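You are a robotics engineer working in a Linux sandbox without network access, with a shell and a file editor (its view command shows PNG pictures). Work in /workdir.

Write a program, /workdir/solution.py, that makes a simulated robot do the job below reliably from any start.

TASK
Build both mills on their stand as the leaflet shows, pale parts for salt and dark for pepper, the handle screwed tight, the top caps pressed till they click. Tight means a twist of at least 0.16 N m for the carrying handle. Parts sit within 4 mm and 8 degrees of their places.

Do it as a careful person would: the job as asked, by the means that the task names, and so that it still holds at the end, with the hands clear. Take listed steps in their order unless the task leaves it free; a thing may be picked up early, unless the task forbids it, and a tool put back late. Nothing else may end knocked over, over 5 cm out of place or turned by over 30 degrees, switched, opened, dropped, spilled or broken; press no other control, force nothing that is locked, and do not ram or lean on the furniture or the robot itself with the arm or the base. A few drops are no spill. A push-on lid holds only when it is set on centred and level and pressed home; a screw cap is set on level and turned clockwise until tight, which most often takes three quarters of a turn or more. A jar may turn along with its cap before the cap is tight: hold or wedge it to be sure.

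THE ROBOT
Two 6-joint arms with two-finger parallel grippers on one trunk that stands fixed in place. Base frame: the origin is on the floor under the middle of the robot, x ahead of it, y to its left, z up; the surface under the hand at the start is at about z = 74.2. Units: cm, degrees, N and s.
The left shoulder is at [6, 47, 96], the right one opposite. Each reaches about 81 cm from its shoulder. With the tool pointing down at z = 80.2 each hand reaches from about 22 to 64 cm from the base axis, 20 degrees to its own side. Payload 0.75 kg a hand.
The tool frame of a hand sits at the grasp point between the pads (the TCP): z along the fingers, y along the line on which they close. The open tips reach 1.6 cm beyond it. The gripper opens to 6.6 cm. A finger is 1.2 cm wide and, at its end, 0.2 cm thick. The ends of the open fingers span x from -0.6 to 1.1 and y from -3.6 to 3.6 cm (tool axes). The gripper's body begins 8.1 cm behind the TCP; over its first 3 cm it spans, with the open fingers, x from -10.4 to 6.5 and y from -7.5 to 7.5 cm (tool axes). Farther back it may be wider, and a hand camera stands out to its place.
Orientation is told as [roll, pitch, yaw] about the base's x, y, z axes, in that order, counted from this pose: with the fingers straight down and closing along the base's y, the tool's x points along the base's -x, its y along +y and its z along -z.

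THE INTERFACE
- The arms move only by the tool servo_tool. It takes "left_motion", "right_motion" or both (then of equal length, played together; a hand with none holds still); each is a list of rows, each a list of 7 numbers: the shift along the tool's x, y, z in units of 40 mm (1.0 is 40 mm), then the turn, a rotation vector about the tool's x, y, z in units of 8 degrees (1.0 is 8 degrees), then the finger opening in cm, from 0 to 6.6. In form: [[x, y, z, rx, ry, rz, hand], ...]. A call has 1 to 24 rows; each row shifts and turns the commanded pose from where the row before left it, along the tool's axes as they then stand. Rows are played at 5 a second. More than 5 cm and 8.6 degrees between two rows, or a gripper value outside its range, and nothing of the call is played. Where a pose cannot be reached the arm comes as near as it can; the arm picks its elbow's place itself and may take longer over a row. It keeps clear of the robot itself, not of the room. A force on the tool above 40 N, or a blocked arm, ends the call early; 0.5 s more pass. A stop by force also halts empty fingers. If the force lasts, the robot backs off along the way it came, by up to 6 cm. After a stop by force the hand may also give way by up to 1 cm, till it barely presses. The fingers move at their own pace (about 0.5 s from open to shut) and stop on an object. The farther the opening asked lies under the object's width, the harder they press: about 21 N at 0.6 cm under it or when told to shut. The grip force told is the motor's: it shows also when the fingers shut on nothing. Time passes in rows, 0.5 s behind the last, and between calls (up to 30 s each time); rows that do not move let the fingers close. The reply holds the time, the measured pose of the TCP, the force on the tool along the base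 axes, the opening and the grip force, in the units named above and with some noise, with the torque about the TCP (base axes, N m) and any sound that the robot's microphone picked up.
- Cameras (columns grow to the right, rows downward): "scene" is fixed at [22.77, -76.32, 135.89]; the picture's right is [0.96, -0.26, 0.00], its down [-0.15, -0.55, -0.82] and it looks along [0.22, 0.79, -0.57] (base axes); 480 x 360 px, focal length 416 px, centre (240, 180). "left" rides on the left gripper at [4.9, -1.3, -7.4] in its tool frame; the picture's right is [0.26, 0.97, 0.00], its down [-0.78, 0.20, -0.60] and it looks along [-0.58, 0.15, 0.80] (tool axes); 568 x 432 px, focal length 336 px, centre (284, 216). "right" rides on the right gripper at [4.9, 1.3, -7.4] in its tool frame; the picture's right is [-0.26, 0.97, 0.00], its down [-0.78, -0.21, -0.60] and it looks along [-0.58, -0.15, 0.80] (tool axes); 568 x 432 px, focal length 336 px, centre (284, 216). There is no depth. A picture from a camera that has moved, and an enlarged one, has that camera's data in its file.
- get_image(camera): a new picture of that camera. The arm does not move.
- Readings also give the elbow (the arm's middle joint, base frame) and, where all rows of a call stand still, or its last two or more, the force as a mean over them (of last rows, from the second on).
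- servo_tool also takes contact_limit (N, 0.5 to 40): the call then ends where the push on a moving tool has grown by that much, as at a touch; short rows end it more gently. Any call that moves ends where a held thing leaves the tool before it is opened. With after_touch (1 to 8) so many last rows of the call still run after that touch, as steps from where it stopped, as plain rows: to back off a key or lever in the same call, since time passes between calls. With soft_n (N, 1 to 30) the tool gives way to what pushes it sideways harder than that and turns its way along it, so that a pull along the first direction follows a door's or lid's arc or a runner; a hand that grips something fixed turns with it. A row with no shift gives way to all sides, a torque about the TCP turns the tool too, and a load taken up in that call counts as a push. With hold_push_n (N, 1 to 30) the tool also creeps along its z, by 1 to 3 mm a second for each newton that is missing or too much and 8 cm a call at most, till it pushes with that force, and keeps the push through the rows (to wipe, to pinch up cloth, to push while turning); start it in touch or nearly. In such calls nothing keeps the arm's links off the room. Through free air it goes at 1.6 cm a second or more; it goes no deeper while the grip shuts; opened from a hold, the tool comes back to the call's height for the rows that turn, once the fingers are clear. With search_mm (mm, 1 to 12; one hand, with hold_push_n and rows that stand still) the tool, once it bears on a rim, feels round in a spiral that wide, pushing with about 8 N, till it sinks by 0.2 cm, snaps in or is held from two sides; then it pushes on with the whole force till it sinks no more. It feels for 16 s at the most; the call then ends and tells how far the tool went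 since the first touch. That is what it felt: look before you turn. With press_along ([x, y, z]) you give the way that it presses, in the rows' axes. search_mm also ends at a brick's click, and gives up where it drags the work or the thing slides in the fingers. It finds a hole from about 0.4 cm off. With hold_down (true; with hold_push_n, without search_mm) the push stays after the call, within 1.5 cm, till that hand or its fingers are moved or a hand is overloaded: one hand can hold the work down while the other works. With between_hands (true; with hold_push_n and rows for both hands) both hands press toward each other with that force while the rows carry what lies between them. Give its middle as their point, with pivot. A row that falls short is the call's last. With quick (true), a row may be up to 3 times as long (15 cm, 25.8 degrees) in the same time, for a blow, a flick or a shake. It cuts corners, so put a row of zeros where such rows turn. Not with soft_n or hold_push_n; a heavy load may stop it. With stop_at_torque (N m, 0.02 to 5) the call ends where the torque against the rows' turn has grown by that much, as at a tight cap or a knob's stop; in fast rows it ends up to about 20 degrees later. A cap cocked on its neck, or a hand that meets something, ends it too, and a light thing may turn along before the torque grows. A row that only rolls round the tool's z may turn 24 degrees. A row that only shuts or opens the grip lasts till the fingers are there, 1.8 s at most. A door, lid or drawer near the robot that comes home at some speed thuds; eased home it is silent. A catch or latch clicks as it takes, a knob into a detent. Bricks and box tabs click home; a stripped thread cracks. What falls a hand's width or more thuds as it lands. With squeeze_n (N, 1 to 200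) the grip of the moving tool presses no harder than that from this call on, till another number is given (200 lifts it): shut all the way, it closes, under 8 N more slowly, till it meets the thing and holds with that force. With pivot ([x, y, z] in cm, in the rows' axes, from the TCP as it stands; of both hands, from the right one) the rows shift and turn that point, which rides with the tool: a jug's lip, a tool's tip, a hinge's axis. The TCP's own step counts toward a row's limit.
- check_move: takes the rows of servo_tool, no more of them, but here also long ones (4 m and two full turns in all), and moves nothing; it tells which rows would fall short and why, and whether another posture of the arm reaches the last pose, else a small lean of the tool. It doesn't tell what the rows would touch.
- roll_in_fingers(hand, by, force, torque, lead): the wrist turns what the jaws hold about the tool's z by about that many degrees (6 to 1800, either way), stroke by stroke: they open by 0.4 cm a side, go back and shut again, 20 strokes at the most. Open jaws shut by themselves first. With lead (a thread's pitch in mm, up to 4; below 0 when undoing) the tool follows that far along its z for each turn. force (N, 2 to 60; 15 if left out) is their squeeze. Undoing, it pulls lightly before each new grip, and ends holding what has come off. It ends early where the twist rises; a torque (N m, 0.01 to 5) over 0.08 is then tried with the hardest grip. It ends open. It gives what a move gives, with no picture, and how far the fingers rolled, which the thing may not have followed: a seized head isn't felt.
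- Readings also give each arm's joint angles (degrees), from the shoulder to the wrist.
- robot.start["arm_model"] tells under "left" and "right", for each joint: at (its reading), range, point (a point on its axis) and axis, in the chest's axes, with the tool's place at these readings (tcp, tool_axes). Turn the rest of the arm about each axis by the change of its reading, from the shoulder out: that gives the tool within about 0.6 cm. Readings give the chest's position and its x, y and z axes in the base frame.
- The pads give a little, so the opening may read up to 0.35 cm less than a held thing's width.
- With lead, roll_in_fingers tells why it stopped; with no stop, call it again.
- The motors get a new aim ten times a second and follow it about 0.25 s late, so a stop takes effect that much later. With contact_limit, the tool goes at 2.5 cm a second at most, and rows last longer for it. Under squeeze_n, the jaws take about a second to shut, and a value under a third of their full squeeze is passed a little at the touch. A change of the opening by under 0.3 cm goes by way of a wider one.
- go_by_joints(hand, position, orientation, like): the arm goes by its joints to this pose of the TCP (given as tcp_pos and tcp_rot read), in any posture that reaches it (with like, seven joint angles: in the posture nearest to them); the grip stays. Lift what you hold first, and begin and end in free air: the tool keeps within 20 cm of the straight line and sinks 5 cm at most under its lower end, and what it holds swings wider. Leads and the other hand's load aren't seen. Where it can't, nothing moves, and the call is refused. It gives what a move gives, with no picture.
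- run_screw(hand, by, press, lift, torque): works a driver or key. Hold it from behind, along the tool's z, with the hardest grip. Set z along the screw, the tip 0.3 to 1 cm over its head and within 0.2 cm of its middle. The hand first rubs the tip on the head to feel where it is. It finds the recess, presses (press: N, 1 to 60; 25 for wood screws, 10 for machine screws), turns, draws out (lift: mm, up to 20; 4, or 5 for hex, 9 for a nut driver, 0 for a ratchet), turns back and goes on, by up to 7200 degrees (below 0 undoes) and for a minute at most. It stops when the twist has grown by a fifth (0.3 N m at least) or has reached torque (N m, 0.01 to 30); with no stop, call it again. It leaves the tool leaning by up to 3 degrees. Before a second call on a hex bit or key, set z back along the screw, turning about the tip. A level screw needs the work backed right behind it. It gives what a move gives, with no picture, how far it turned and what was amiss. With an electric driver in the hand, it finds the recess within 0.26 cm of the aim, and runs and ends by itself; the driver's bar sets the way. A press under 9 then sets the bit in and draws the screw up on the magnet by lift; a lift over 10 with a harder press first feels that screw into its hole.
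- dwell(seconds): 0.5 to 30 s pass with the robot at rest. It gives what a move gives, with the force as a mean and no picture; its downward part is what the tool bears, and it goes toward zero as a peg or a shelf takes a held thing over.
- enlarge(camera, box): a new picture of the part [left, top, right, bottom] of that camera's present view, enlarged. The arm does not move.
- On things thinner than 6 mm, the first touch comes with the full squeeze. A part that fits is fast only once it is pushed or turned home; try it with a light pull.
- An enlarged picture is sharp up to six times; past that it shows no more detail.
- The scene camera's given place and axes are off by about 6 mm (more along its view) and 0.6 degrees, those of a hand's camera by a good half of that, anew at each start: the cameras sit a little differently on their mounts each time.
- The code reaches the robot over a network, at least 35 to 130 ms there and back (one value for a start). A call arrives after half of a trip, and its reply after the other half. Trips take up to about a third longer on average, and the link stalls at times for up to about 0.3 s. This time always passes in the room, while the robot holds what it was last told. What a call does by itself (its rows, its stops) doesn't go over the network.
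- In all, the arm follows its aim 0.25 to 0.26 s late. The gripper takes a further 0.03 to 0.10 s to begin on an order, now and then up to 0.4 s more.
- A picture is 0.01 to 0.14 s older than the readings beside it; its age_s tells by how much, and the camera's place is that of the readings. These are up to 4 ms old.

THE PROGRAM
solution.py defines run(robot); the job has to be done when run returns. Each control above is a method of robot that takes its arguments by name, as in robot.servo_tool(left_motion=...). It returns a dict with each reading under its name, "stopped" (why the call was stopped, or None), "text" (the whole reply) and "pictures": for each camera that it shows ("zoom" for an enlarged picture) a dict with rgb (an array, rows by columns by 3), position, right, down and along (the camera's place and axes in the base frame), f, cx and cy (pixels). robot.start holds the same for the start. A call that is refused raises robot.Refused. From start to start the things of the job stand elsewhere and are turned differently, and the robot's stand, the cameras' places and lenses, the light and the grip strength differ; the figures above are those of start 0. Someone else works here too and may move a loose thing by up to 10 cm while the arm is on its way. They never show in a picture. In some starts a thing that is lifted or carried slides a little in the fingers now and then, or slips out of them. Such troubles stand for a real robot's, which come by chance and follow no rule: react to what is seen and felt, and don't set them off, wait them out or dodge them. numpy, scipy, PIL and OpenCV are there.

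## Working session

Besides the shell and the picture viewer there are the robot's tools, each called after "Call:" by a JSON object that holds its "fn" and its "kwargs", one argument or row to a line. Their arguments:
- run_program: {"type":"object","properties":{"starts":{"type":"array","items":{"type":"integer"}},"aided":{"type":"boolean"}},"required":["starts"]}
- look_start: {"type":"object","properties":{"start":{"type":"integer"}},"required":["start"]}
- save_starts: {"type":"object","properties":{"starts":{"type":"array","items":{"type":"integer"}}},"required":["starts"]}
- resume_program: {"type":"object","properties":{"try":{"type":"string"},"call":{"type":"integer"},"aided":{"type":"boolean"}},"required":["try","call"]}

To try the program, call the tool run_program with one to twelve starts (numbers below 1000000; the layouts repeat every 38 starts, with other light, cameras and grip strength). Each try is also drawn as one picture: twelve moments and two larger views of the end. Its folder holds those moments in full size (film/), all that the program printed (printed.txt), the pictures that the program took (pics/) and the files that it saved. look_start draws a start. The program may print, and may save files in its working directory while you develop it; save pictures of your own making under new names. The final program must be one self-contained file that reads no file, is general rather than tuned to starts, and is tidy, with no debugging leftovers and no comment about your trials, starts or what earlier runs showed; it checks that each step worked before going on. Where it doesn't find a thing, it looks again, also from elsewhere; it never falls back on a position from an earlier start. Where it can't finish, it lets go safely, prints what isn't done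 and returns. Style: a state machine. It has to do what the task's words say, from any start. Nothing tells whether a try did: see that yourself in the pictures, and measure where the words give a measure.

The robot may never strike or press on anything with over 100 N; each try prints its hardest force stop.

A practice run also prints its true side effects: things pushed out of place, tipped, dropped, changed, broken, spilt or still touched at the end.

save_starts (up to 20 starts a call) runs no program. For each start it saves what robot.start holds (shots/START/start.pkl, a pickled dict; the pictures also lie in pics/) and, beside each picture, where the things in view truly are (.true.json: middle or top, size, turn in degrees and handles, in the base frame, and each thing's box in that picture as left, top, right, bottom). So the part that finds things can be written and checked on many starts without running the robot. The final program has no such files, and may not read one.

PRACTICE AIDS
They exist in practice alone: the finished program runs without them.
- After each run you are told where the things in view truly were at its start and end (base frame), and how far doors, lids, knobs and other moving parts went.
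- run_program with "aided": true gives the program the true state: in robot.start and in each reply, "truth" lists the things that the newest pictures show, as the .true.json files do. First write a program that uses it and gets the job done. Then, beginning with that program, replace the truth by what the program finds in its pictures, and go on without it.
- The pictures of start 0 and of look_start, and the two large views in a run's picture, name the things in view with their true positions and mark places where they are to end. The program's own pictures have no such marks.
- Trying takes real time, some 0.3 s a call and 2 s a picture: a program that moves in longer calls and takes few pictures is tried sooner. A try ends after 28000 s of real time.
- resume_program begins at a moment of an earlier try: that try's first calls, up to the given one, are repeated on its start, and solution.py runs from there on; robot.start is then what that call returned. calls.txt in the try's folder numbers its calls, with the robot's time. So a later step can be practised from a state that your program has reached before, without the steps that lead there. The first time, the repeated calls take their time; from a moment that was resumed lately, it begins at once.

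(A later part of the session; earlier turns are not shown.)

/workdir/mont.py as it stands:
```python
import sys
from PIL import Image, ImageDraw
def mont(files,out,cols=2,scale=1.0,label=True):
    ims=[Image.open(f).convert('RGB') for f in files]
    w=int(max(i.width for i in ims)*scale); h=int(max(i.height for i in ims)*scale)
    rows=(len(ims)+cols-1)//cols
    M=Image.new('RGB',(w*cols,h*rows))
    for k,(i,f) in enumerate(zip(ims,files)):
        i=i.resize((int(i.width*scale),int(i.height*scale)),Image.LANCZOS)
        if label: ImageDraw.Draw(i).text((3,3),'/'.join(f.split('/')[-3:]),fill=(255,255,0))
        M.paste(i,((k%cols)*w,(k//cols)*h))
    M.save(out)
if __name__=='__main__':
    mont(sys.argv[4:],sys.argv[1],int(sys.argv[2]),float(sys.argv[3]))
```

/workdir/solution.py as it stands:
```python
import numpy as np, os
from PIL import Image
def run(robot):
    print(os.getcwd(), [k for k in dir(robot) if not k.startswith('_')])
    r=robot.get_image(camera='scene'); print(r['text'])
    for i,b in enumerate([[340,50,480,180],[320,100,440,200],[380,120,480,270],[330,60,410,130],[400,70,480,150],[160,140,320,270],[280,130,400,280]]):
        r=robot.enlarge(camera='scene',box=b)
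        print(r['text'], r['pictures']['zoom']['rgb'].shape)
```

View /workdir/tmp/m.png

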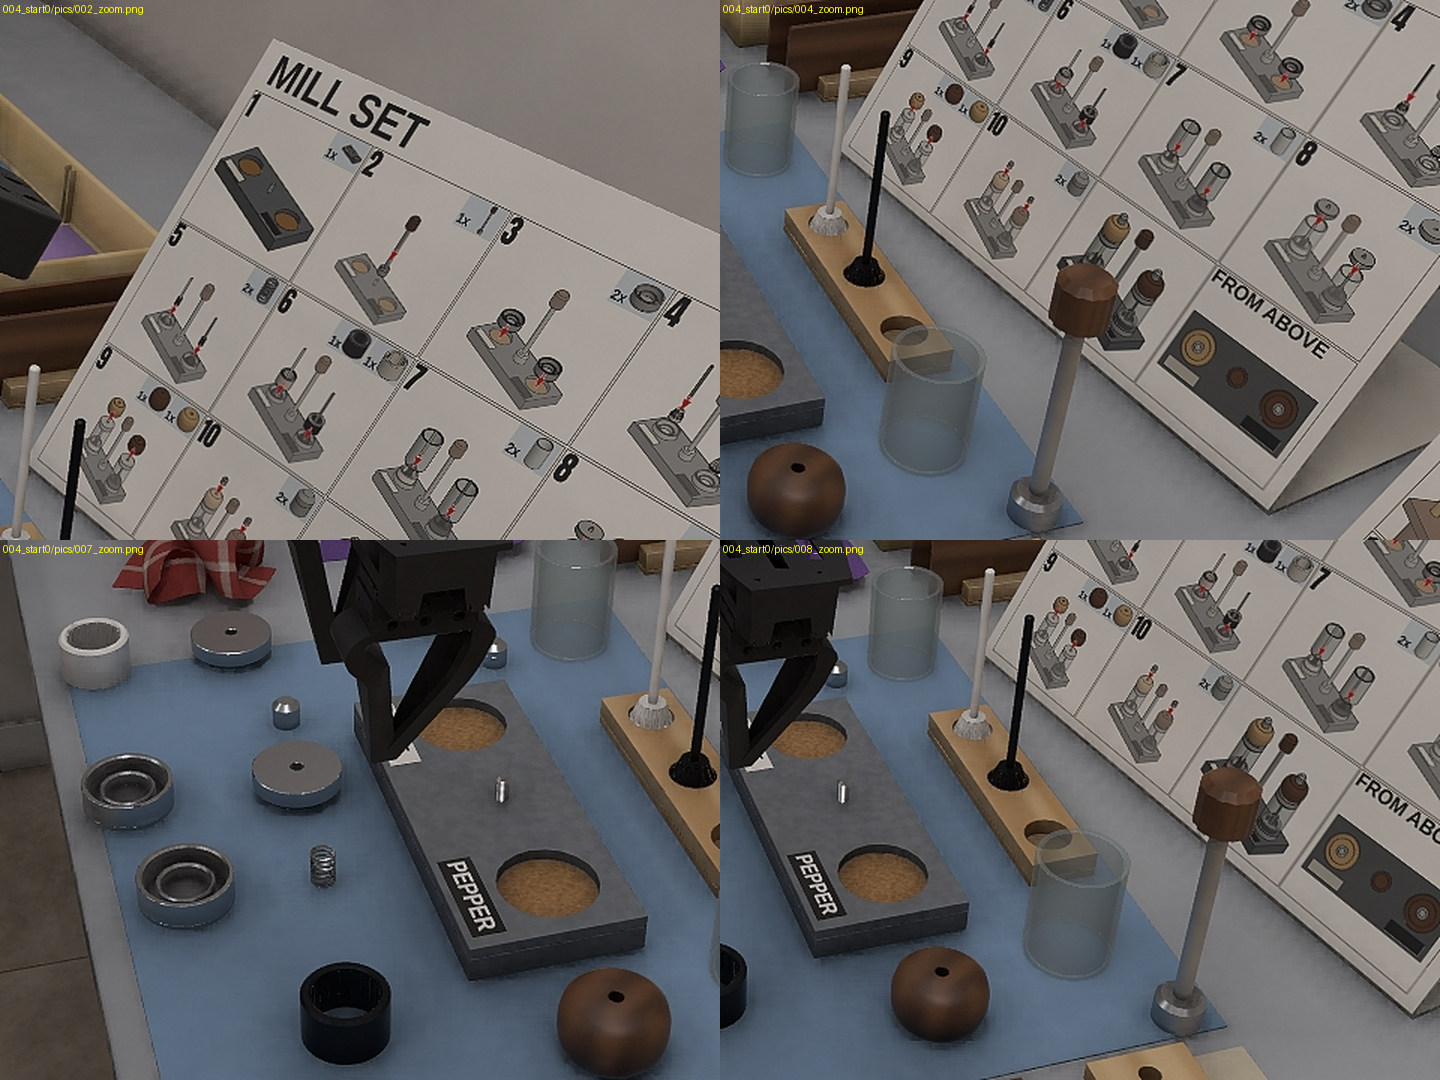

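View /workdir/runs/004_start0/film.png

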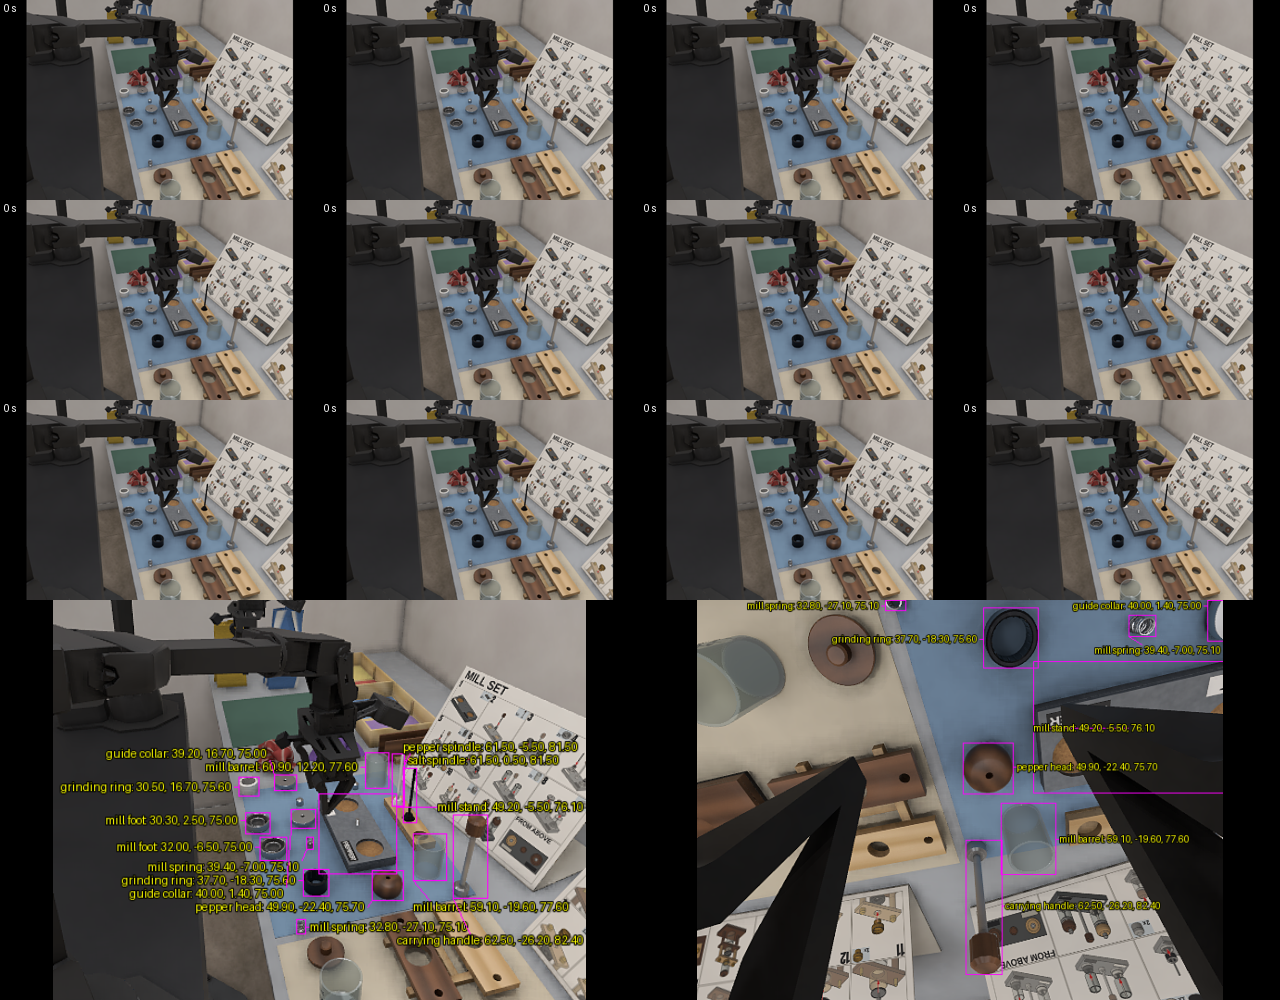

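```bash
cd /workdir; cat > lib0.py <<'E'
import numpy as np, os, pickle, time
from scipy.spatial.transform import Rotation as Rot
R0=np.diag([-1.,1,-1])
def rpy2R(r): return Rot.from_euler('xyz',r,degrees=True).as_matrix()@R0
def R2rpy(R): return Rot.from_matrix(R@R0).as_euler('xyz',degrees=True)
class Arm:
    def __init__(s,robot,side):
        s.robot=robot; s.side=side; s.r=robot.start
        s.p,s.R=s.meas(); s.w=6.6
    def meas(s): return np.array(s.r[s.side+'_tcp_pos']),rpy2R(s.r[s.side+'_tcp_rot'])
    def rows(s,p,R,w,step=3.0,n=None):
        rv=Rot.from_matrix(s.R.T@R).as_rotvec()
        if n is None: n=max(1,int(np.ceil(max(np.linalg.norm(p-s.p)/step,np.degrees(np.linalg.norm(rv))/7.5))))
        out=[];Rc=s.R.copy()
        for i in range(n):
            d=Rc.T@(p-s.p)/n
            out.append([*(d/4),*(np.degrees(rv)/n/8),w]); Rc=Rc@Rot.from_rotvec(rv/n).as_matrix()
        return [[float(v) for v in r] for r in out]
    def go(s,p=None,rpy=None,w=None,step=3.0,n=None,**k):
        p=s.p if p is None else np.array(p,float); R=s.R if rpy is None else rpy2R(rpy); w=s.w if w is None else w
        rows=s.rows(p,R,w,step,n)
        for i in range(0,len(rows),24):
            s.r=s.robot.servo_tool(**{s.side+'_motion':rows[i:i+24]},**k)
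        s.p,s.R,s.w=p,R,w
        m,Rm=s.meas()
        print(s.side,'t',s.r['t'],'cmd',np.round(p,2),'err',np.round(m-p,2),'rot',np.round(Rot.from_matrix(Rm@R.T).as_rotvec(degrees=True),1),'F',s.r[s.side+'_ft_force'],'w',s.r[s.side+'_width'],s.r['stopped'])
        return s.r
E
cat lib0.py > solution.py; cat >> solution.py <<'E'
def run(robot):
    L=Arm(robot,'left'); A=Arm(robot,'right')
    t=time.time()
    r=A.go([38,-25,100],[0,0,0]); print(r['text']); print(r.keys(), r['pictures'].keys(), time.time()-t)
    A.go(); A.go(); 
    for d in [0.1,0.1,0.1,0.1,0.1,-0.1,-0.1,-0.1,-0.1,-0.1,-0.1]:
        A.go(A.p+[d,0,0])
    for d in [0.1,0.1,0.1,0.1,0.1,-0.1,-0.1,-0.1,-0.1,-0.1,-0.1]:
        A.go(A.p+[0,d,0])
    print(time.time()-t)
    L.go([30,25,105],[0,0,0])
    A.go([36,-25,96],[0,0,0])
    robot.enlarge(camera='scene',box=[160,30,380,195])
    A.go(rpy=[0,0,90])
    robot.enlarge(camera='scene',box=[160,30,380,195])
    A.go(rpy=[0,-45,0])
    robot.enlarge(camera='scene',box=[120,60,340,225])
    A.go(rpy=[0,-45,0],w=0)
    robot.get_image(camera='right')
    for b in [[330,60,410,120],[380,70,460,130],[400,110,480,170],[320,100,400,160],[360,130,440,190],[400,160,480,220],[320,140,400,200]]:
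        robot.enlarge(camera='scene',box=b)
    print(time.time()-t)
E
```

```text
(no output)
```

Call:
{"fn": "run_program", "kwargs": {
  "starts": [0]
}}

```text
start 0: the program ran to its end; ended at 29 s after 41 calls; force stops 0; side effects: none; picture: runs/005_start0/film.png
truly, at the start (base frame, cm): mill stand middle [49.2, -5.5, 76.1], turned -90.0 degrees; mill foot middle [30.3, 2.5, 75.0], turned -44.0 degrees; salt spindle middle [61.5, 0.5, 81.5], turned -90.0 degrees; mill spring middle [39.4, -7.0, 75.1], turned -65.0 degrees; grinding ring middle [30.5, 16.7, 75.6], turned -164.0 degrees; mill barrel middle [60.9, 12.2, 77.6], turned -173.0 degrees; guide collar middle [39.2, 16.7, 75.0], turned -98.0 degrees; salt head middle [51.9, 17.7, 75.7], turned -77.0 degrees; mill foot middle [32.0, -6.5, 75.0], turned -90.0 degrees; pepper spindle middle [61.5, -5.5, 81.5], turned -90.0 degrees; mill spring middle [32.8, -27.1, 75.1], turned 34.0 degrees; grinding ring middle [37.7, -18.3, 75.6], turned 87.0 degrees; mill barrel middle [59.1, -19.6, 77.6], turned -67.0 degrees; guide collar middle [40.0, 1.4, 75.0], turned -4.0 degrees; pepper head middle [49.9, -22.4, 75.7], turned 89.0 degrees; carrying handle middle [62.5, -26.2, 82.4], turned -108.0 degrees
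truly, at the end (base frame, cm): mill stand middle [49.2, -5.5, 76.1], turned -90.0 degrees; mill foot middle [30.3, 2.5, 75.0], turned -44.0 degrees; salt spindle middle [61.5, 0.5, 81.5], turned -90.0 degrees; mill spring middle [39.4, -7.0, 75.1], turned -65.0 degrees; grinding ring middle [30.5, 16.7, 75.6], turned -164.0 degrees; mill barrel middle [60.9, 12.2, 77.6], turned -173.0 degrees; guide collar middle [39.2, 16.7, 75.0], turned -98.0 degrees; salt head middle [51.9, 17.7, 75.7], turned -77.0 degrees; mill foot middle [32.0, -6.5, 75.0], turned -90.0 degrees; pepper spindle middle [61.5, -5.5, 81.5], turned -90.0 degrees; mill spring middle [32.8, -27.1, 75.1], turned 34.0 degrees; grinding ring middle [37.7, -18.3, 75.6], turned 87.0 degrees; mill barrel middle [59.1, -19.6, 77.6], turned -67.0 degrees; guide collar middle [40.0, 1.4, 75.0], turned -4.0 degrees; pepper head middle [49.9, -22.4, 75.7], turned 89.0 degrees; carrying handle middle [62.5, -26.2, 82.4], turned -108.0 degrees
58 None
right t 6.8 cmd [ 38.4 -25.  100. ] err [-0.04 -0.11 -0.5 ] rot [-0.4  0.6  0.1] F [-2.9, -1.3, -5.1] w 6.58 None
right t 7.5 cmd [ 38.3 -25.  100. ] err [ 0.07 -0.1  -0.48] rot [-0.4  0.6  0.1] F [1.7, 0.6, -2.6] w 6.58 None
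right t 8.3 cmd [ 38.2 -25.  100. ] err [ 0.16 -0.06 -0.47] rot [-0.4  0.6  0.2] F [3.4, 2.5, -1.1] w 6.58 None
right t 9.0 cmd [ 38.1 -25.  100. ] err [ 0.22 -0.01 -0.47] rot [-0.4  0.6  0.2] F [10.0, 5.1, 1.2] w 6.58 None
right t 9.8 cmd [ 38. -25. 100.] err [ 0.25  0.05 -0.5 ] rot [-0.4  0.6  0.2] F [9.0, 5.3, 1.7] w 6.58 None
right t 10.6 cmd [ 37.9 -25.  100. ] err [ 0.32  0.04 -0.53] rot [-0.4  0.6  0.2] F [11.1, 7.2, 3.8] w 6.58 None
right t 11.3 cmd [ 37.9 -24.9 100. ] err [ 0.18  0.02 -0.58] rot [-0.5  0.7  0.2] F [11.8, 6.6, 3.2] w 6.58 None
right t 12.1 cmd [ 37.9 -24.8 100. ] err [ 0.14 -0.04 -0.58] rot [-0.5  0.7  0.2] F [4.2, 2.0, -1.0] w 6.58 None
right t 12.8 cmd [ 37.9 -24.7 100. ] err [ 0.11 -0.09 -0.57] rot [-0.5  0.7  0.2] F [3.4, 2.3, -1.6] w 6.58 None
right t 13.6 cmd [ 37.9 -24.6 100. ] err [ 0.08 -0.14 -0.56] rot [-0.5  0.7  0.2] F [-1.7, -1.6, -4.1] w 6.58 None
right t 14.3 cmd [ 37.9 -24.5 100. ] err [ 0.03 -0.14 -0.52] rot [-0.5  0.7  0.2] F [-4.4, -4.7, -6.8] w 6.58 None
right t 15.1 cmd [ 37.9 -24.6 100. ] err [ 0.04 -0.03 -0.5 ] rot [-0.4  0.6  0.2] F [-4.9, -3.7, -6.0] w 6.58 None
right t 15.8 cmd [ 37.9 -24.7 100. ] err [ 0.05  0.08 -0.48] rot [-0.4  0.6  0.2] F [1.5, 1.8, -2.3] w 6.58 None
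right t 16.6 cmd [ 37.9 -24.8 100. ] err [ 0.05  0.18 -0.47] rot [-0.4  0.6  0.2] F [3.0, 2.9, -0.4] w 6.58 None
right t 17.4 cmd [ 37.9 -24.9 100. ] err [ 0.09  0.21 -0.44] rot [-0.4  0.6  0.2] F [7.2, 5.7, 1.8] w 6.58 None
right t 18.1 cmd [ 37.9 -25.  100. ] err [ 0.11  0.24 -0.49] rot [-0.4  0.7  0.2] F [10.8, 9.0, 2.6] w 6.58 None
right t 18.9 cmd [ 37.9 -25.1 100. ] err [ 0.17  0.19 -0.49] rot [-0.4  0.7  0.1] F [10.6, 8.1, 2.6] w 6.58 None
21.038363695144653
left t 20.2 cmd [ 30.  25. 105.] err [ 0.16 -0.24 -0.42] rot [0.6 0.7 0.1] F [8.4, -7.0, 2.7] w 6.58 None
right t 21.1 cmd [ 36. -25.  96.] err [ 0.23 -0.02 -0.48] rot [-0.5  0.8  0.2] F [9.8, 7.1, 0.8] w 6.58 None
right t 24.2 cmd [ 36. -25.  96.] err [ 0.08  0.06 -0.45] rot [-0.3  0.6 -0.1] F [5.9, 5.2, -1.4] w 6.58 None
right t 27.6 cmd [ 36. -25.  96.] err [0.14 0.1  0.64] rot [ 1.2 -0.5  0.1] F [1.8, 0.3, 4.3] w 6.58 None
right t 28.8 cmd [ 36. -25.  96.] err [0.12 0.08 0.59] rot [ 1.  -0.8 -0. ] F [2.1, 0.7, 4.1] w 0.0 None
38.48205304145813
```

```bash
cd /workdir; head -40 runs/005_start0/printed.txt; ls runs/005_start0/pics | grep png | tr '\n' ' '
```

```text
right t 0.8 cmd [ 38. -25. 100.] err [ 0.07  0.11 -0.85] rot [-0.7  0.8  0.2] F [4.0, 2.7, -3.9] w 6.58 None
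t: 0.8
left_tcp_pos: [32.36, 14.46, 105.51]
left_tcp_rot: [0.5, 0.3, 0.0]
left_ft_force: [-2.3, 2.9, -3.1]
left_ft_torque: [-0.12, -0.02, -0.04]
left_width: 6.58
left_grasp_force: 0.1
left_joint angles: [51.0, 12.1, 0.0, 75.1, 0.0, 93.3, 50.9]
left_elbow: [13.87, 37.56, 124.13]
right_tcp_pos: [38.07, -24.89, 99.15]
right_tcp_rot: [-0.7, 0.8, 0.2]
right_ft_force: [4.0, 2.7, -3.9]
right_ft_torque: [0.1, -0.25, -0.02]
right_width: 6.58
right_grasp_force: 0.1
right_joint angles: [34.6, 7.7, 0.0, 93.5, 0.0, 79.9, 34.4]
right_elbow: [14.24, -41.2, 124.98]
right joints allow a turn about the tool's z of: [140.0, -210.0]
chest position: [-0.01, 0.0, 96.0]
chest axes: [[1.0, 0.0, 0.0], [0.0, 1.0, 0.0], [0.0, 0.0, 1.0]]
dict_keys(['stopped', 'text', 't', 'left_tcp_pos', 'left_tcp_rot', 'left_ft_force', 'left_ft_torque', 'left_width', 'left_grasp_force', 'left_joint angles', 'left_elbow', 'right_tcp_pos', 'right_tcp_rot', 'right_ft_force', 'right_ft_torque', 'right_width', 'right_grasp_force', 'right_joint angles', 'right_elbow', "right joints allow a turn about the tool's z of", 'chest position', 'chest axes', 'pictures']) dict_keys([]) 0.9415857791900635
right t 1.5 cmd [ 38. -25. 100.] err [ 0.08  0.07 -0.82] rot [-0.6  0.9  0.1] F [3.4, 3.3, -3.4] w 6.58 None
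right t 2.3 cmd [ 38. -25. 100.] err [ 0.08  0.06 -0.8 ] rot [-0.6  0.8  0.1] F [3.6, 4.7, -3.6] w 6.58 None
right t 3.0 cmd [ 38.1 -25.  100. ] err [-0.05  0.03 -0.77] rot [-0.7  1.   0.1] F [-1.8, -0.1, -5.8] w 6.58 None
right t 3.8 cmd [ 38.2 -25.  100. ] err [-0.11  0.   -0.74] rot [-0.7  0.9  0.1] F [-0.1, 0.5, -3.4] w 6.58 None
right t 4.5 cmd [ 38.3 -25.  100. ] err [-0.11 -0.03 -0.63] rot [-0.6  0.8  0.1] F [-4.6, -2.0, -6.6] w 6.58 None
right t 5.3 cmd [ 38.4 -25.  100. ] err [-0.12 -0.08 -0.61] rot [-0.5  0.7  0.1] F [-6.4, -3.5, -6.3] w 6.58 None
right t 6.0 cmd [ 38.5 -25.  100. ] err [-0.15 -0.12 -0.53] rot [-0.5  0.6  0.1] F [-6.4, -2.6, -5.9] w 6.58 None
right t 6.8 cmd [ 38.4 -25.  100. ] err [-0.04 -0.11 -0.5 ] rot [-0.4  0.6  0.1] F [-2.9, -1.3, -5.1] w 6.58 None
right t 7.5 cmd [ 38.3 -25.  100. ] err [ 0.07 -0.1  -0.48] rot [-0.4  0.6  0.1] F [1.7, 0.6, -2.6] w 6.58 None
right t 8.3 cmd [ 38.2 -25.  100. ] err [ 0.16 -0.06 -0.47] rot [-0.4  0.6  0.2] F [3.4, 2.5, -1.1] w 6.58 None
right t 9.0 cmd [ 38.1 -25.  100. ] err [ 0.22 -0.01 -0.47] rot [-0.4  0.6  0.2] F [10.0, 5.1, 1.2] w 6.58 None
right t 9.8 cmd [ 38. -25. 100.] err [ 0.25  0.05 -0.5 ] rot [-0.4  0.6  0.2] F [9.0, 5.3, 1.7] w 6.58 None
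right t 10.6 cmd [ 37.9 -25.  100. ] err [ 0.32  0.04 -0.53] rot [-0.4  0.6  0.2] F [11.1, 7.2, 3.8] w 6.58 None
right t 11.3 cmd [ 37.9 -24.9 100. ] err [ 0.18  0.02 -0.58] rot [-0.5  0.7  0.2] F [11.8, 6.6, 3.2] w 6.58 None
right t 12.1 cmd [ 37.9 -24.8 100. ] err [ 0.14 -0.04 -0.58] rot [-0.5  0.7  0.2] F [4.2, 2.0, -1.0] w 6.58 None
right t 12.8 cmd [ 37.9 -24.7 100. ] err [ 0.11 -0.09 -0.57] rot [-0.5  0.7  0.2] F [3.4, 2.3, -1.6] w 6.58 None
right t 13.6 cmd [ 37.9 -24.6 100. ] err [ 0.08 -0.14 -0.56] rot [-0.5  0.7  0.2] F [-1.7, -1.6, -4.1] w 6.58 None
right t 14.3 cmd [ 37.9 -24.5 100. ] err [ 0.03 -0.14 -0.52] rot [-0.5  0.7  0.2] F [-4.4, -4.7, -6.8] w 6.58 None
000_left.png 000_right.png 000_scene.png 032_zoom.png 034_zoom.png 037_zoom.png 039_right.png 040_zoom.png 041_zoom.png 042_zoom.png 043_zoom.png 044_zoom.png 045_zoom.png 046_zoom.png 
```

```bash
cd /workdir; python3 mont.py tmp/m.png 2 1.3 runs/005_start0/pics/03[2479]_*.png; python3 mont.py tmp/m2.png 3 1.0 runs/005_start0/pics/04*_zoom.png
```

```text
(no output)
```

View /workdir/tmp/m.png

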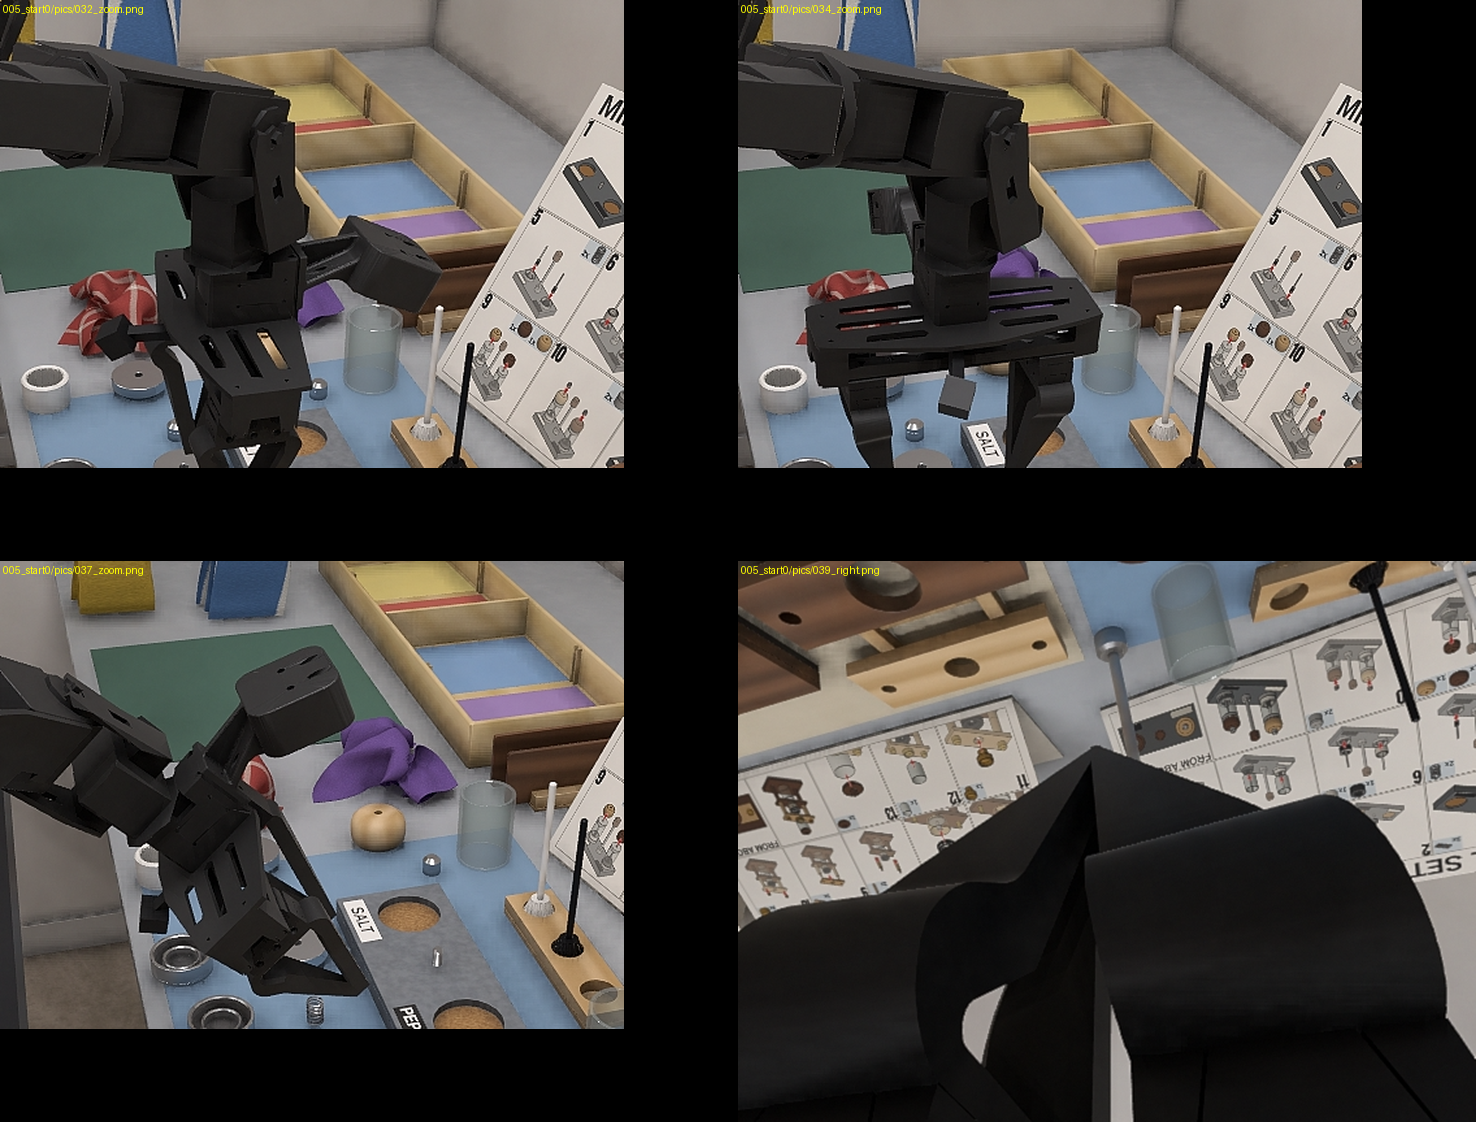

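View /workdir/tmp/m2.png

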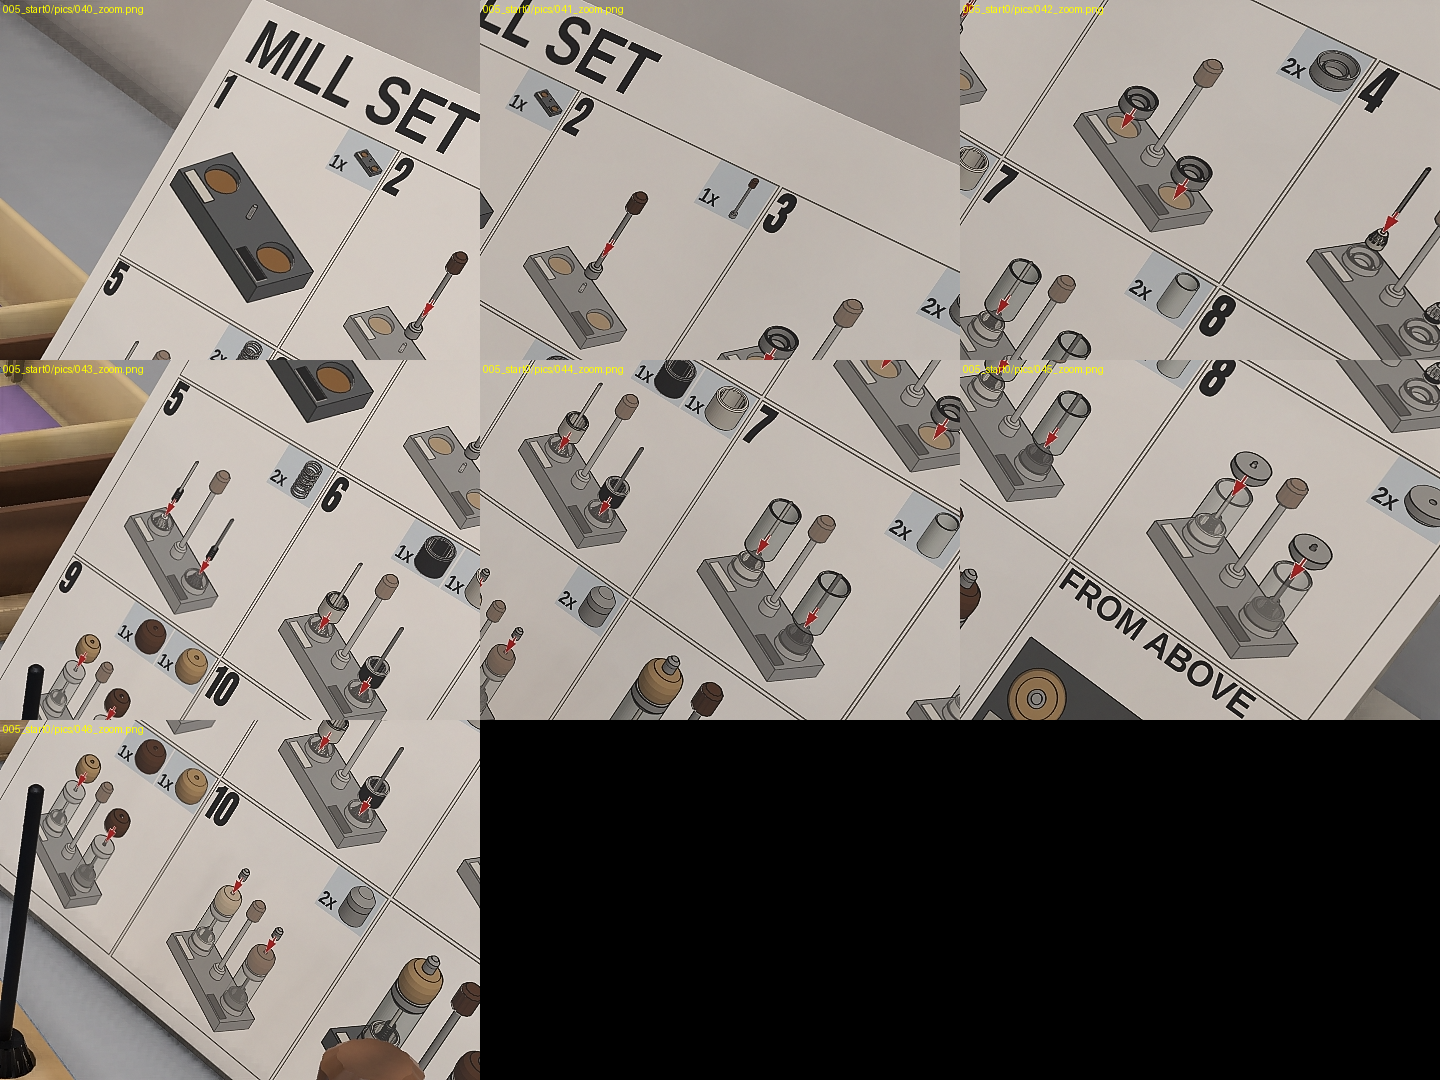

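```bash
cd /workdir; python3 - <<'E'
import json,glob,pickle,numpy as np
from PIL import Image
from mont import mont
import os
os.makedirs('tmp/s',exist_ok=True)
for s in range(38):
    d=pickle.load(open(f'shots/{s}/start.pkl','rb'))
    Image.fromarray(d['pictures']['scene']['rgb']).save(f'tmp/s/{s}.png')
    T={}
    for c in ['scene','left','right']:
        for t in json.load(open(f'shots/{s}/pics/000_{c}.true.json'))['things']: T[(t['name'],tuple(t['centre']))]=t
    st=[t for t in T.values() if t['name']=='mill stand'][0]
    c=np.array(st['centre'][:2]); u=np.array([np.cos(np.radians(st['yaw'])),np.sin(np.radians(st['yaw']))])
    SL=np.array([6,47]);SR=np.array([6,-47]); n=np.linalg.norm
    p=d['pictures']
    far=[(t['name'].split()[-1][:4],round(min(n(t['centre'][:2]-SL),n(t['centre'][:2]-SR)))) for t in T.values() if min(n(t['centre'][:2]-SL),n(t['centre'][:2]-SR))>61 and t is not st]
    print(s,len(T),'salt L%.0f R%.0f'%(n(c-6.5*u-SL),n(c-6.5*u-SR)),'pep L%.0f R%.0f'%(n(c+6.5*u-SL),n(c+6.5*u-SR)),'h %.1f'%min(n(c-SL),n(c-SR)),far,p['scene']['position'],p['scene']['f'],p['left']['f'],p['right']['f'])
mont([f'tmp/s/{s}.png' for s in range(2,14)],'tmp/m.png',4,1.0)
for t in T.values(): print(t)
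print([t for s in (2,8) for t in json.load(open(f'shots/{s}/pics/000_scene.true.json'))['things'] if 'cap' in t['name']])
E
```

```text
0 16 salt L63 R65 pep L73 R56 h 59.9 [('spin', 72), ('barr', 65), ('spin', 69)] [ 22.77 -76.32 135.89] 415.5 336.2 336.2
1 16 salt L62 R61 pep L73 R52 h 56.2 [('spin', 74), ('spin', 70), ('barr', 63), ('hand', 65)] [ 40.76 -77.5  135.12] 446.5 336.2 336.2
2 16 salt L56 R65 pep L66 R55 h 60.2 [('spin', 66), ('spin', 67), ('hand', 65)] [ 36.82  65.14 149.25] 423.3 336.2 336.2
3 16 salt L63 R65 pep L73 R56 h 59.9 [('spin', 72), ('barr', 66), ('spin', 68), ('spri', 70)] [ 34.77 -75.68 140.3 ] 449.7 336.2 336.2
4 16 salt L56 R72 pep L65 R62 h 60.6 [('spin', 64), ('barr', 63), ('spin', 68), ('barr', 64), ('hand', 69)] [ 24.21  64.39 152.16] 425.6 336.2 336.2
5 16 salt L62 R66 pep L72 R56 h 60.9 [('spin', 70), ('barr', 66), ('spin', 69), ('barr', 61)] [  8.66 -94.72 162.94] 494.5 336.2 336.2
6 16 salt L54 R67 pep L64 R57 h 59.1 [('spin', 65), ('spin', 69)] [ 24.7   73.65 136.62] 426.0 336.2 336.2
7 16 salt L64 R64 pep L74 R56 h 59.4 [('spin', 72), ('ring', 65), ('barr', 66), ('spin', 70), ('barr', 64)] [ 22.94  55.97 150.47] 457.5 336.2 336.2
8 16 salt L67 R62 pep L77 R54 h 57.9 [('spin', 70), ('barr', 63), ('spin', 66)] [ 15.98 -22.5  170.29] 409.0 336.2 336.2
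9 16 salt L57 R74 pep L66 R63 h 61.3 [('spin', 68), ('barr', 64), ('spin', 71), ('barr', 69), ('hand', 72)] [ 16.46  55.13 153.7 ] 437.2 336.2 336.2
10 16 salt L61 R64 pep L71 R55 h 58.9 [('spin', 69), ('spin', 65), ('hand', 61)] [  30.5  -106.1   160.41] 494.5 336.2 336.2
11 16 salt L61 R63 pep L71 R55 h 59.0 [('spin', 69), ('barr', 64), ('spin', 69), ('barr', 62), ('hand', 64)] [ 27.77 -70.58 146.2 ] 494.5 336.2 336.2
12 16 salt L62 R64 pep L72 R55 h 59.3 [('spin', 76), ('barr', 64), ('spin', 72), ('barr', 63), ('hand', 67)] [ 19.4  -67.14 148.81] 414.9 336.2 336.2
13 16 salt L61 R65 pep L72 R56 h 60.3 [('spin', 71), ('barr', 66), ('spin', 70), ('hand', 63)] [ 15.64  60.7  140.69] 445.0 336.2 336.2
14 16 salt L62 R67 pep L72 R58 h 62.2 [('spin', 73), ('barr', 63), ('spin', 70), ('hand', 66)] [  9.01 -70.22 138.68] 494.5 336.2 336.2
15 16 salt L62 R66 pep L72 R57 h 61.5 [('spin', 71), ('barr', 66), ('spin', 69), ('hand', 65)] [ 34.91 -77.72 134.27] 420.6 336.2 336.2
16 16 salt L55 R73 pep L63 R63 h 58.8 [('spin', 65), ('spin', 69), ('barr', 63), ('hand', 69)] [-19.68  52.75 138.82] 494.5 336.2 336.2
17 16 salt L60 R70 pep L69 R60 h 64.2 [('spin', 69), ('barr', 64), ('spin', 73), ('barr', 65), ('hand', 71)] [ 29.03 -70.01 136.5 ] 494.5 336.2 336.2
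18 16 salt L63 R65 pep L73 R56 h 60.0 [('spin', 72), ('spri', 68), ('barr', 65), ('spin', 68)] [ 21.16  56.14 150.82] 451.3 336.2 336.2
19 16 salt L62 R63 pep L73 R55 h 59.0 [('spin', 73), ('spin', 70), ('hand', 65)] [ 26.7  -69.07 145.99] 418.7 336.2 336.2
20 16 salt L55 R77 pep L62 R66 h 58.0 [('spin', 66), ('barr', 63), ('spin', 70), ('barr', 69), ('head', 63), ('hand', 73)] [ 18.45 -53.47 148.08] 406.3 336.2 336.2
21 16 salt L63 R65 pep L73 R56 h 59.9 [('spin', 72), ('barr', 62), ('spin', 69), ('hand', 65)] [ 11.93  62.24 144.3 ] 461.3 336.2 336.2
22 16 salt L54 R78 pep L63 R68 h 58.3 [('spin', 63), ('barr', 69), ('hand', 73)] [ 45.   -59.03 140.22] 454.5 336.2 336.2
23 16 salt L55 R77 pep L63 R67 h 59.1 [('spin', 66), ('spin', 69), ('barr', 66), ('hand', 72)] [ 15.02  78.64 137.32] 469.1 336.2 336.2
24 16 salt L63 R64 pep L72 R54 h 59.0 [('spin', 71), ('barr', 65), ('spin', 73), ('barr', 61), ('hand', 65)] [ 19.29  59.81 145.95] 470.3 336.2 336.2
25 16 salt L63 R65 pep L73 R56 h 59.9 [('spin', 73), ('barr', 64), ('spin', 69), ('hand', 63)] [ 22.31 -65.94 146.71] 459.8 336.2 336.2
26 16 salt L63 R65 pep L73 R56 h 59.9 [('spin', 72), ('barr', 63), ('spin', 69), ('hand', 66)] [ 19.76 -56.58 154.04] 433.5 336.2 336.2
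27 16 salt L58 R68 pep L68 R59 h 63.2 [('spin', 69), ('barr', 63), ('spin', 72), ('barr', 63), ('hand', 64)] [ 21.16 -64.47 140.66] 494.5 336.2 336.2
28 16 salt L63 R65 pep L73 R56 h 60.0 [('spin', 73), ('head', 67), ('spin', 69), ('spri', 64), ('hand', 62)] [ 34.14  52.2  156.46] 424.2 336.2 336.2
29 16 salt L63 R62 pep L74 R54 h 57.8 [('spin', 76), ('barr', 68), ('spin', 72), ('hand', 69)] [ 16.88  49.96 148.75] 420.9 336.2 336.2
30 16 salt L63 R66 pep L72 R57 h 61.5 [('spin', 72), ('barr', 70), ('spin', 67), ('hand', 63)] [ 16.25 -62.69 147.37] 449.1 336.2 336.2
31 16 salt L67 R61 pep L77 R53 h 56.6 [('spin', 70), ('barr', 72), ('head', 61), ('spin', 66), ('hand', 65)] [ 30.16 -75.06 145.45] 476.8 336.2 336.2
32 16 salt L63 R65 pep L73 R56 h 59.9 [('spin', 72), ('spri', 63), ('barr', 65), ('spin', 70), ('hand', 63)] [ 30.26 -72.17 149.42] 494.5 336.2 336.2
33 16 salt L56 R69 pep L66 R58 h 61.0 [('spin', 64), ('spin', 69), ('hand', 67)] [ 13.14  69.34 133.52] 444.6 336.2 336.2
34 16 salt L65 R65 pep L74 R56 h 60.2 [('spin', 71), ('spri', 71), ('barr', 68), ('spin', 67), ('barr', 62), ('hand', 67)] [ 25.45  60.05 145.9 ] 460.8 336.2 336.2
35 16 salt L63 R65 pep L73 R56 h 59.9 [('spin', 71), ('spin', 71), ('hand', 65)] [ 30.41 -72.81 135.25] 450.8 336.2 336.2
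36 16 salt L63 R65 pep L73 R56 h 59.9 [('spin', 72), ('barr', 66), ('spin', 71)] [ 28.51  51.67 154.05] 444.5 336.2 336.2
37 16 salt L55 R71 pep L65 R62 h 59.8 [('spin', 66), ('barr', 61), ('spin', 70), ('barr', 64), ('hand', 72)] [ 31.48 -52.12 149.71] 494.5 336.2 336.2
{'name': 'mill stand', 'centre': [48.1, 4.5, 76.1], 'size': [22.4, 9.5, 4.0], 'yaw': -85.0, 'tilt': 0, 'foot_top_z': [74.1, 78.1], 'box': [325, 119, 521, 241]}
{'name': 'mill foot', 'centre': [33.9, 14.7, 75.0], 'size': [5.2, 5.2, 1.8], 'yaw': 24.0, 'tilt': 0, 'foot_top_z': [74.1, 75.9], 'box': [488, 12, 552, 72]}
{'name': 'salt spindle', 'centre': [61.5, 10.5, 81.5], 'size': [2.6, 2.6, 13.6], 'yaw': -90.0, 'tilt': 0, 'foot_top_z': [74.7, 88.3]}
{'name': 'mill spring', 'centre': [28.7, -3.5, 75.1], 'size': [1.4, 1.4, 2.0], 'yaw': -11.0, 'tilt': 0, 'foot_top_z': [74.1, 76.1], 'box': [324, 30, 340, 48]}
{'name': 'grinding ring', 'centre': [33.6, 24.9, 75.6], 'size': [4.4, 4.4, 2.8], 'yaw': -23.0, 'tilt': 0, 'foot_top_z': [74.2, 77.0]}
{'name': 'mill barrel', 'centre': [61.3, 20.1, 77.6], 'size': [5.2, 5.2, 7.0], 'yaw': -177.0, 'tilt': 0, 'foot_top_z': [74.1, 81.1]}
{'name': 'guide collar', 'centre': [47.8, 30.3, 74.8], 'size': [5.2, 5.2, 1.6], 'yaw': -155.0, 'tilt': 0, 'foot_top_z': [74.0, 75.6]}
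{'name': 'salt head', 'centre': [49.4, 20.9, 75.7], 'size': [5.4, 5.4, 3.2], 'yaw': -91.0, 'tilt': 0, 'foot_top_z': [74.1, 77.3]}
{'name': 'mill foot', 'centre': [36.8, 4.2, 75.0], 'size': [5.2, 5.2, 1.8], 'yaw': 20.0, 'tilt': 0, 'foot_top_z': [74.1, 75.9], 'box': [388, 71, 441, 124]}
{'name': 'pepper spindle', 'centre': [61.5, 4.5, 81.5], 'size': [2.6, 2.6, 13.6], 'yaw': -90.0, 'tilt': 0, 'foot_top_z': [74.7, 88.3], 'box': [415, 256, 463, 336]}
{'name': 'mill spring', 'centre': [30.4, 5.1, 75.1], 'size': [1.4, 1.4, 2.0], 'yaw': 168.0, 'tilt': 0, 'foot_top_z': [74.1, 76.1], 'box': [410, 23, 431, 41]}
{'name': 'grinding ring', 'centre': [34.6, -5.6, 75.6], 'size': [4.4, 4.4, 2.8], 'yaw': -142.0, 'tilt': 0, 'foot_top_z': [74.2, 77.0], 'box': [302, 80, 344, 127]}
{'name': 'mill barrel', 'centre': [59.4, -11.9, 77.6], 'size': [5.2, 5.2, 7.0], 'yaw': 18.0, 'tilt': 0, 'foot_top_z': [74.1, 81.1], 'box': [296, 253, 335, 312]}
{'name': 'guide collar', 'centre': [43.4, -12.6, 75.0], 'size': [5.2, 5.2, 1.6], 'yaw': -62.0, 'tilt': 0, 'foot_top_z': [74.2, 75.8], 'box': [261, 164, 302, 203]}
{'name': 'pepper head', 'centre': [51.2, -13.3, 75.7], 'size': [5.4, 5.4, 3.2], 'yaw': -90.0, 'tilt': 0, 'foot_top_z': [74.1, 77.3], 'box': [272, 214, 311, 252]}
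{'name': 'carrying handle', 'centre': [61.5, -1.5, 83.0], 'size': [3.0, 3.0, 16.5], 'yaw': -90.0, 'tilt': 0, 'foot_top_z': [74.7, 91.2], 'box': [374, 263, 429, 371]}
[{'name': 'top cap', 'centre': [34.6, 13.9, 75.0], 'size': [1.7, 1.7, 1.7], 'yaw': -165.0, 'tilt': 0, 'foot_top_z': [74.2, 75.9], 'box': [240, 252, 248, 262]}, {'name': 'top cap', 'centre': [40.3, -17.0, 75.0], 'size': [1.7, 1.7, 1.7], 'yaw': 41.0, 'tilt': 0, 'foot_top_z': [74.2, 75.9], 'box': [268, 202, 275, 210]}]
```

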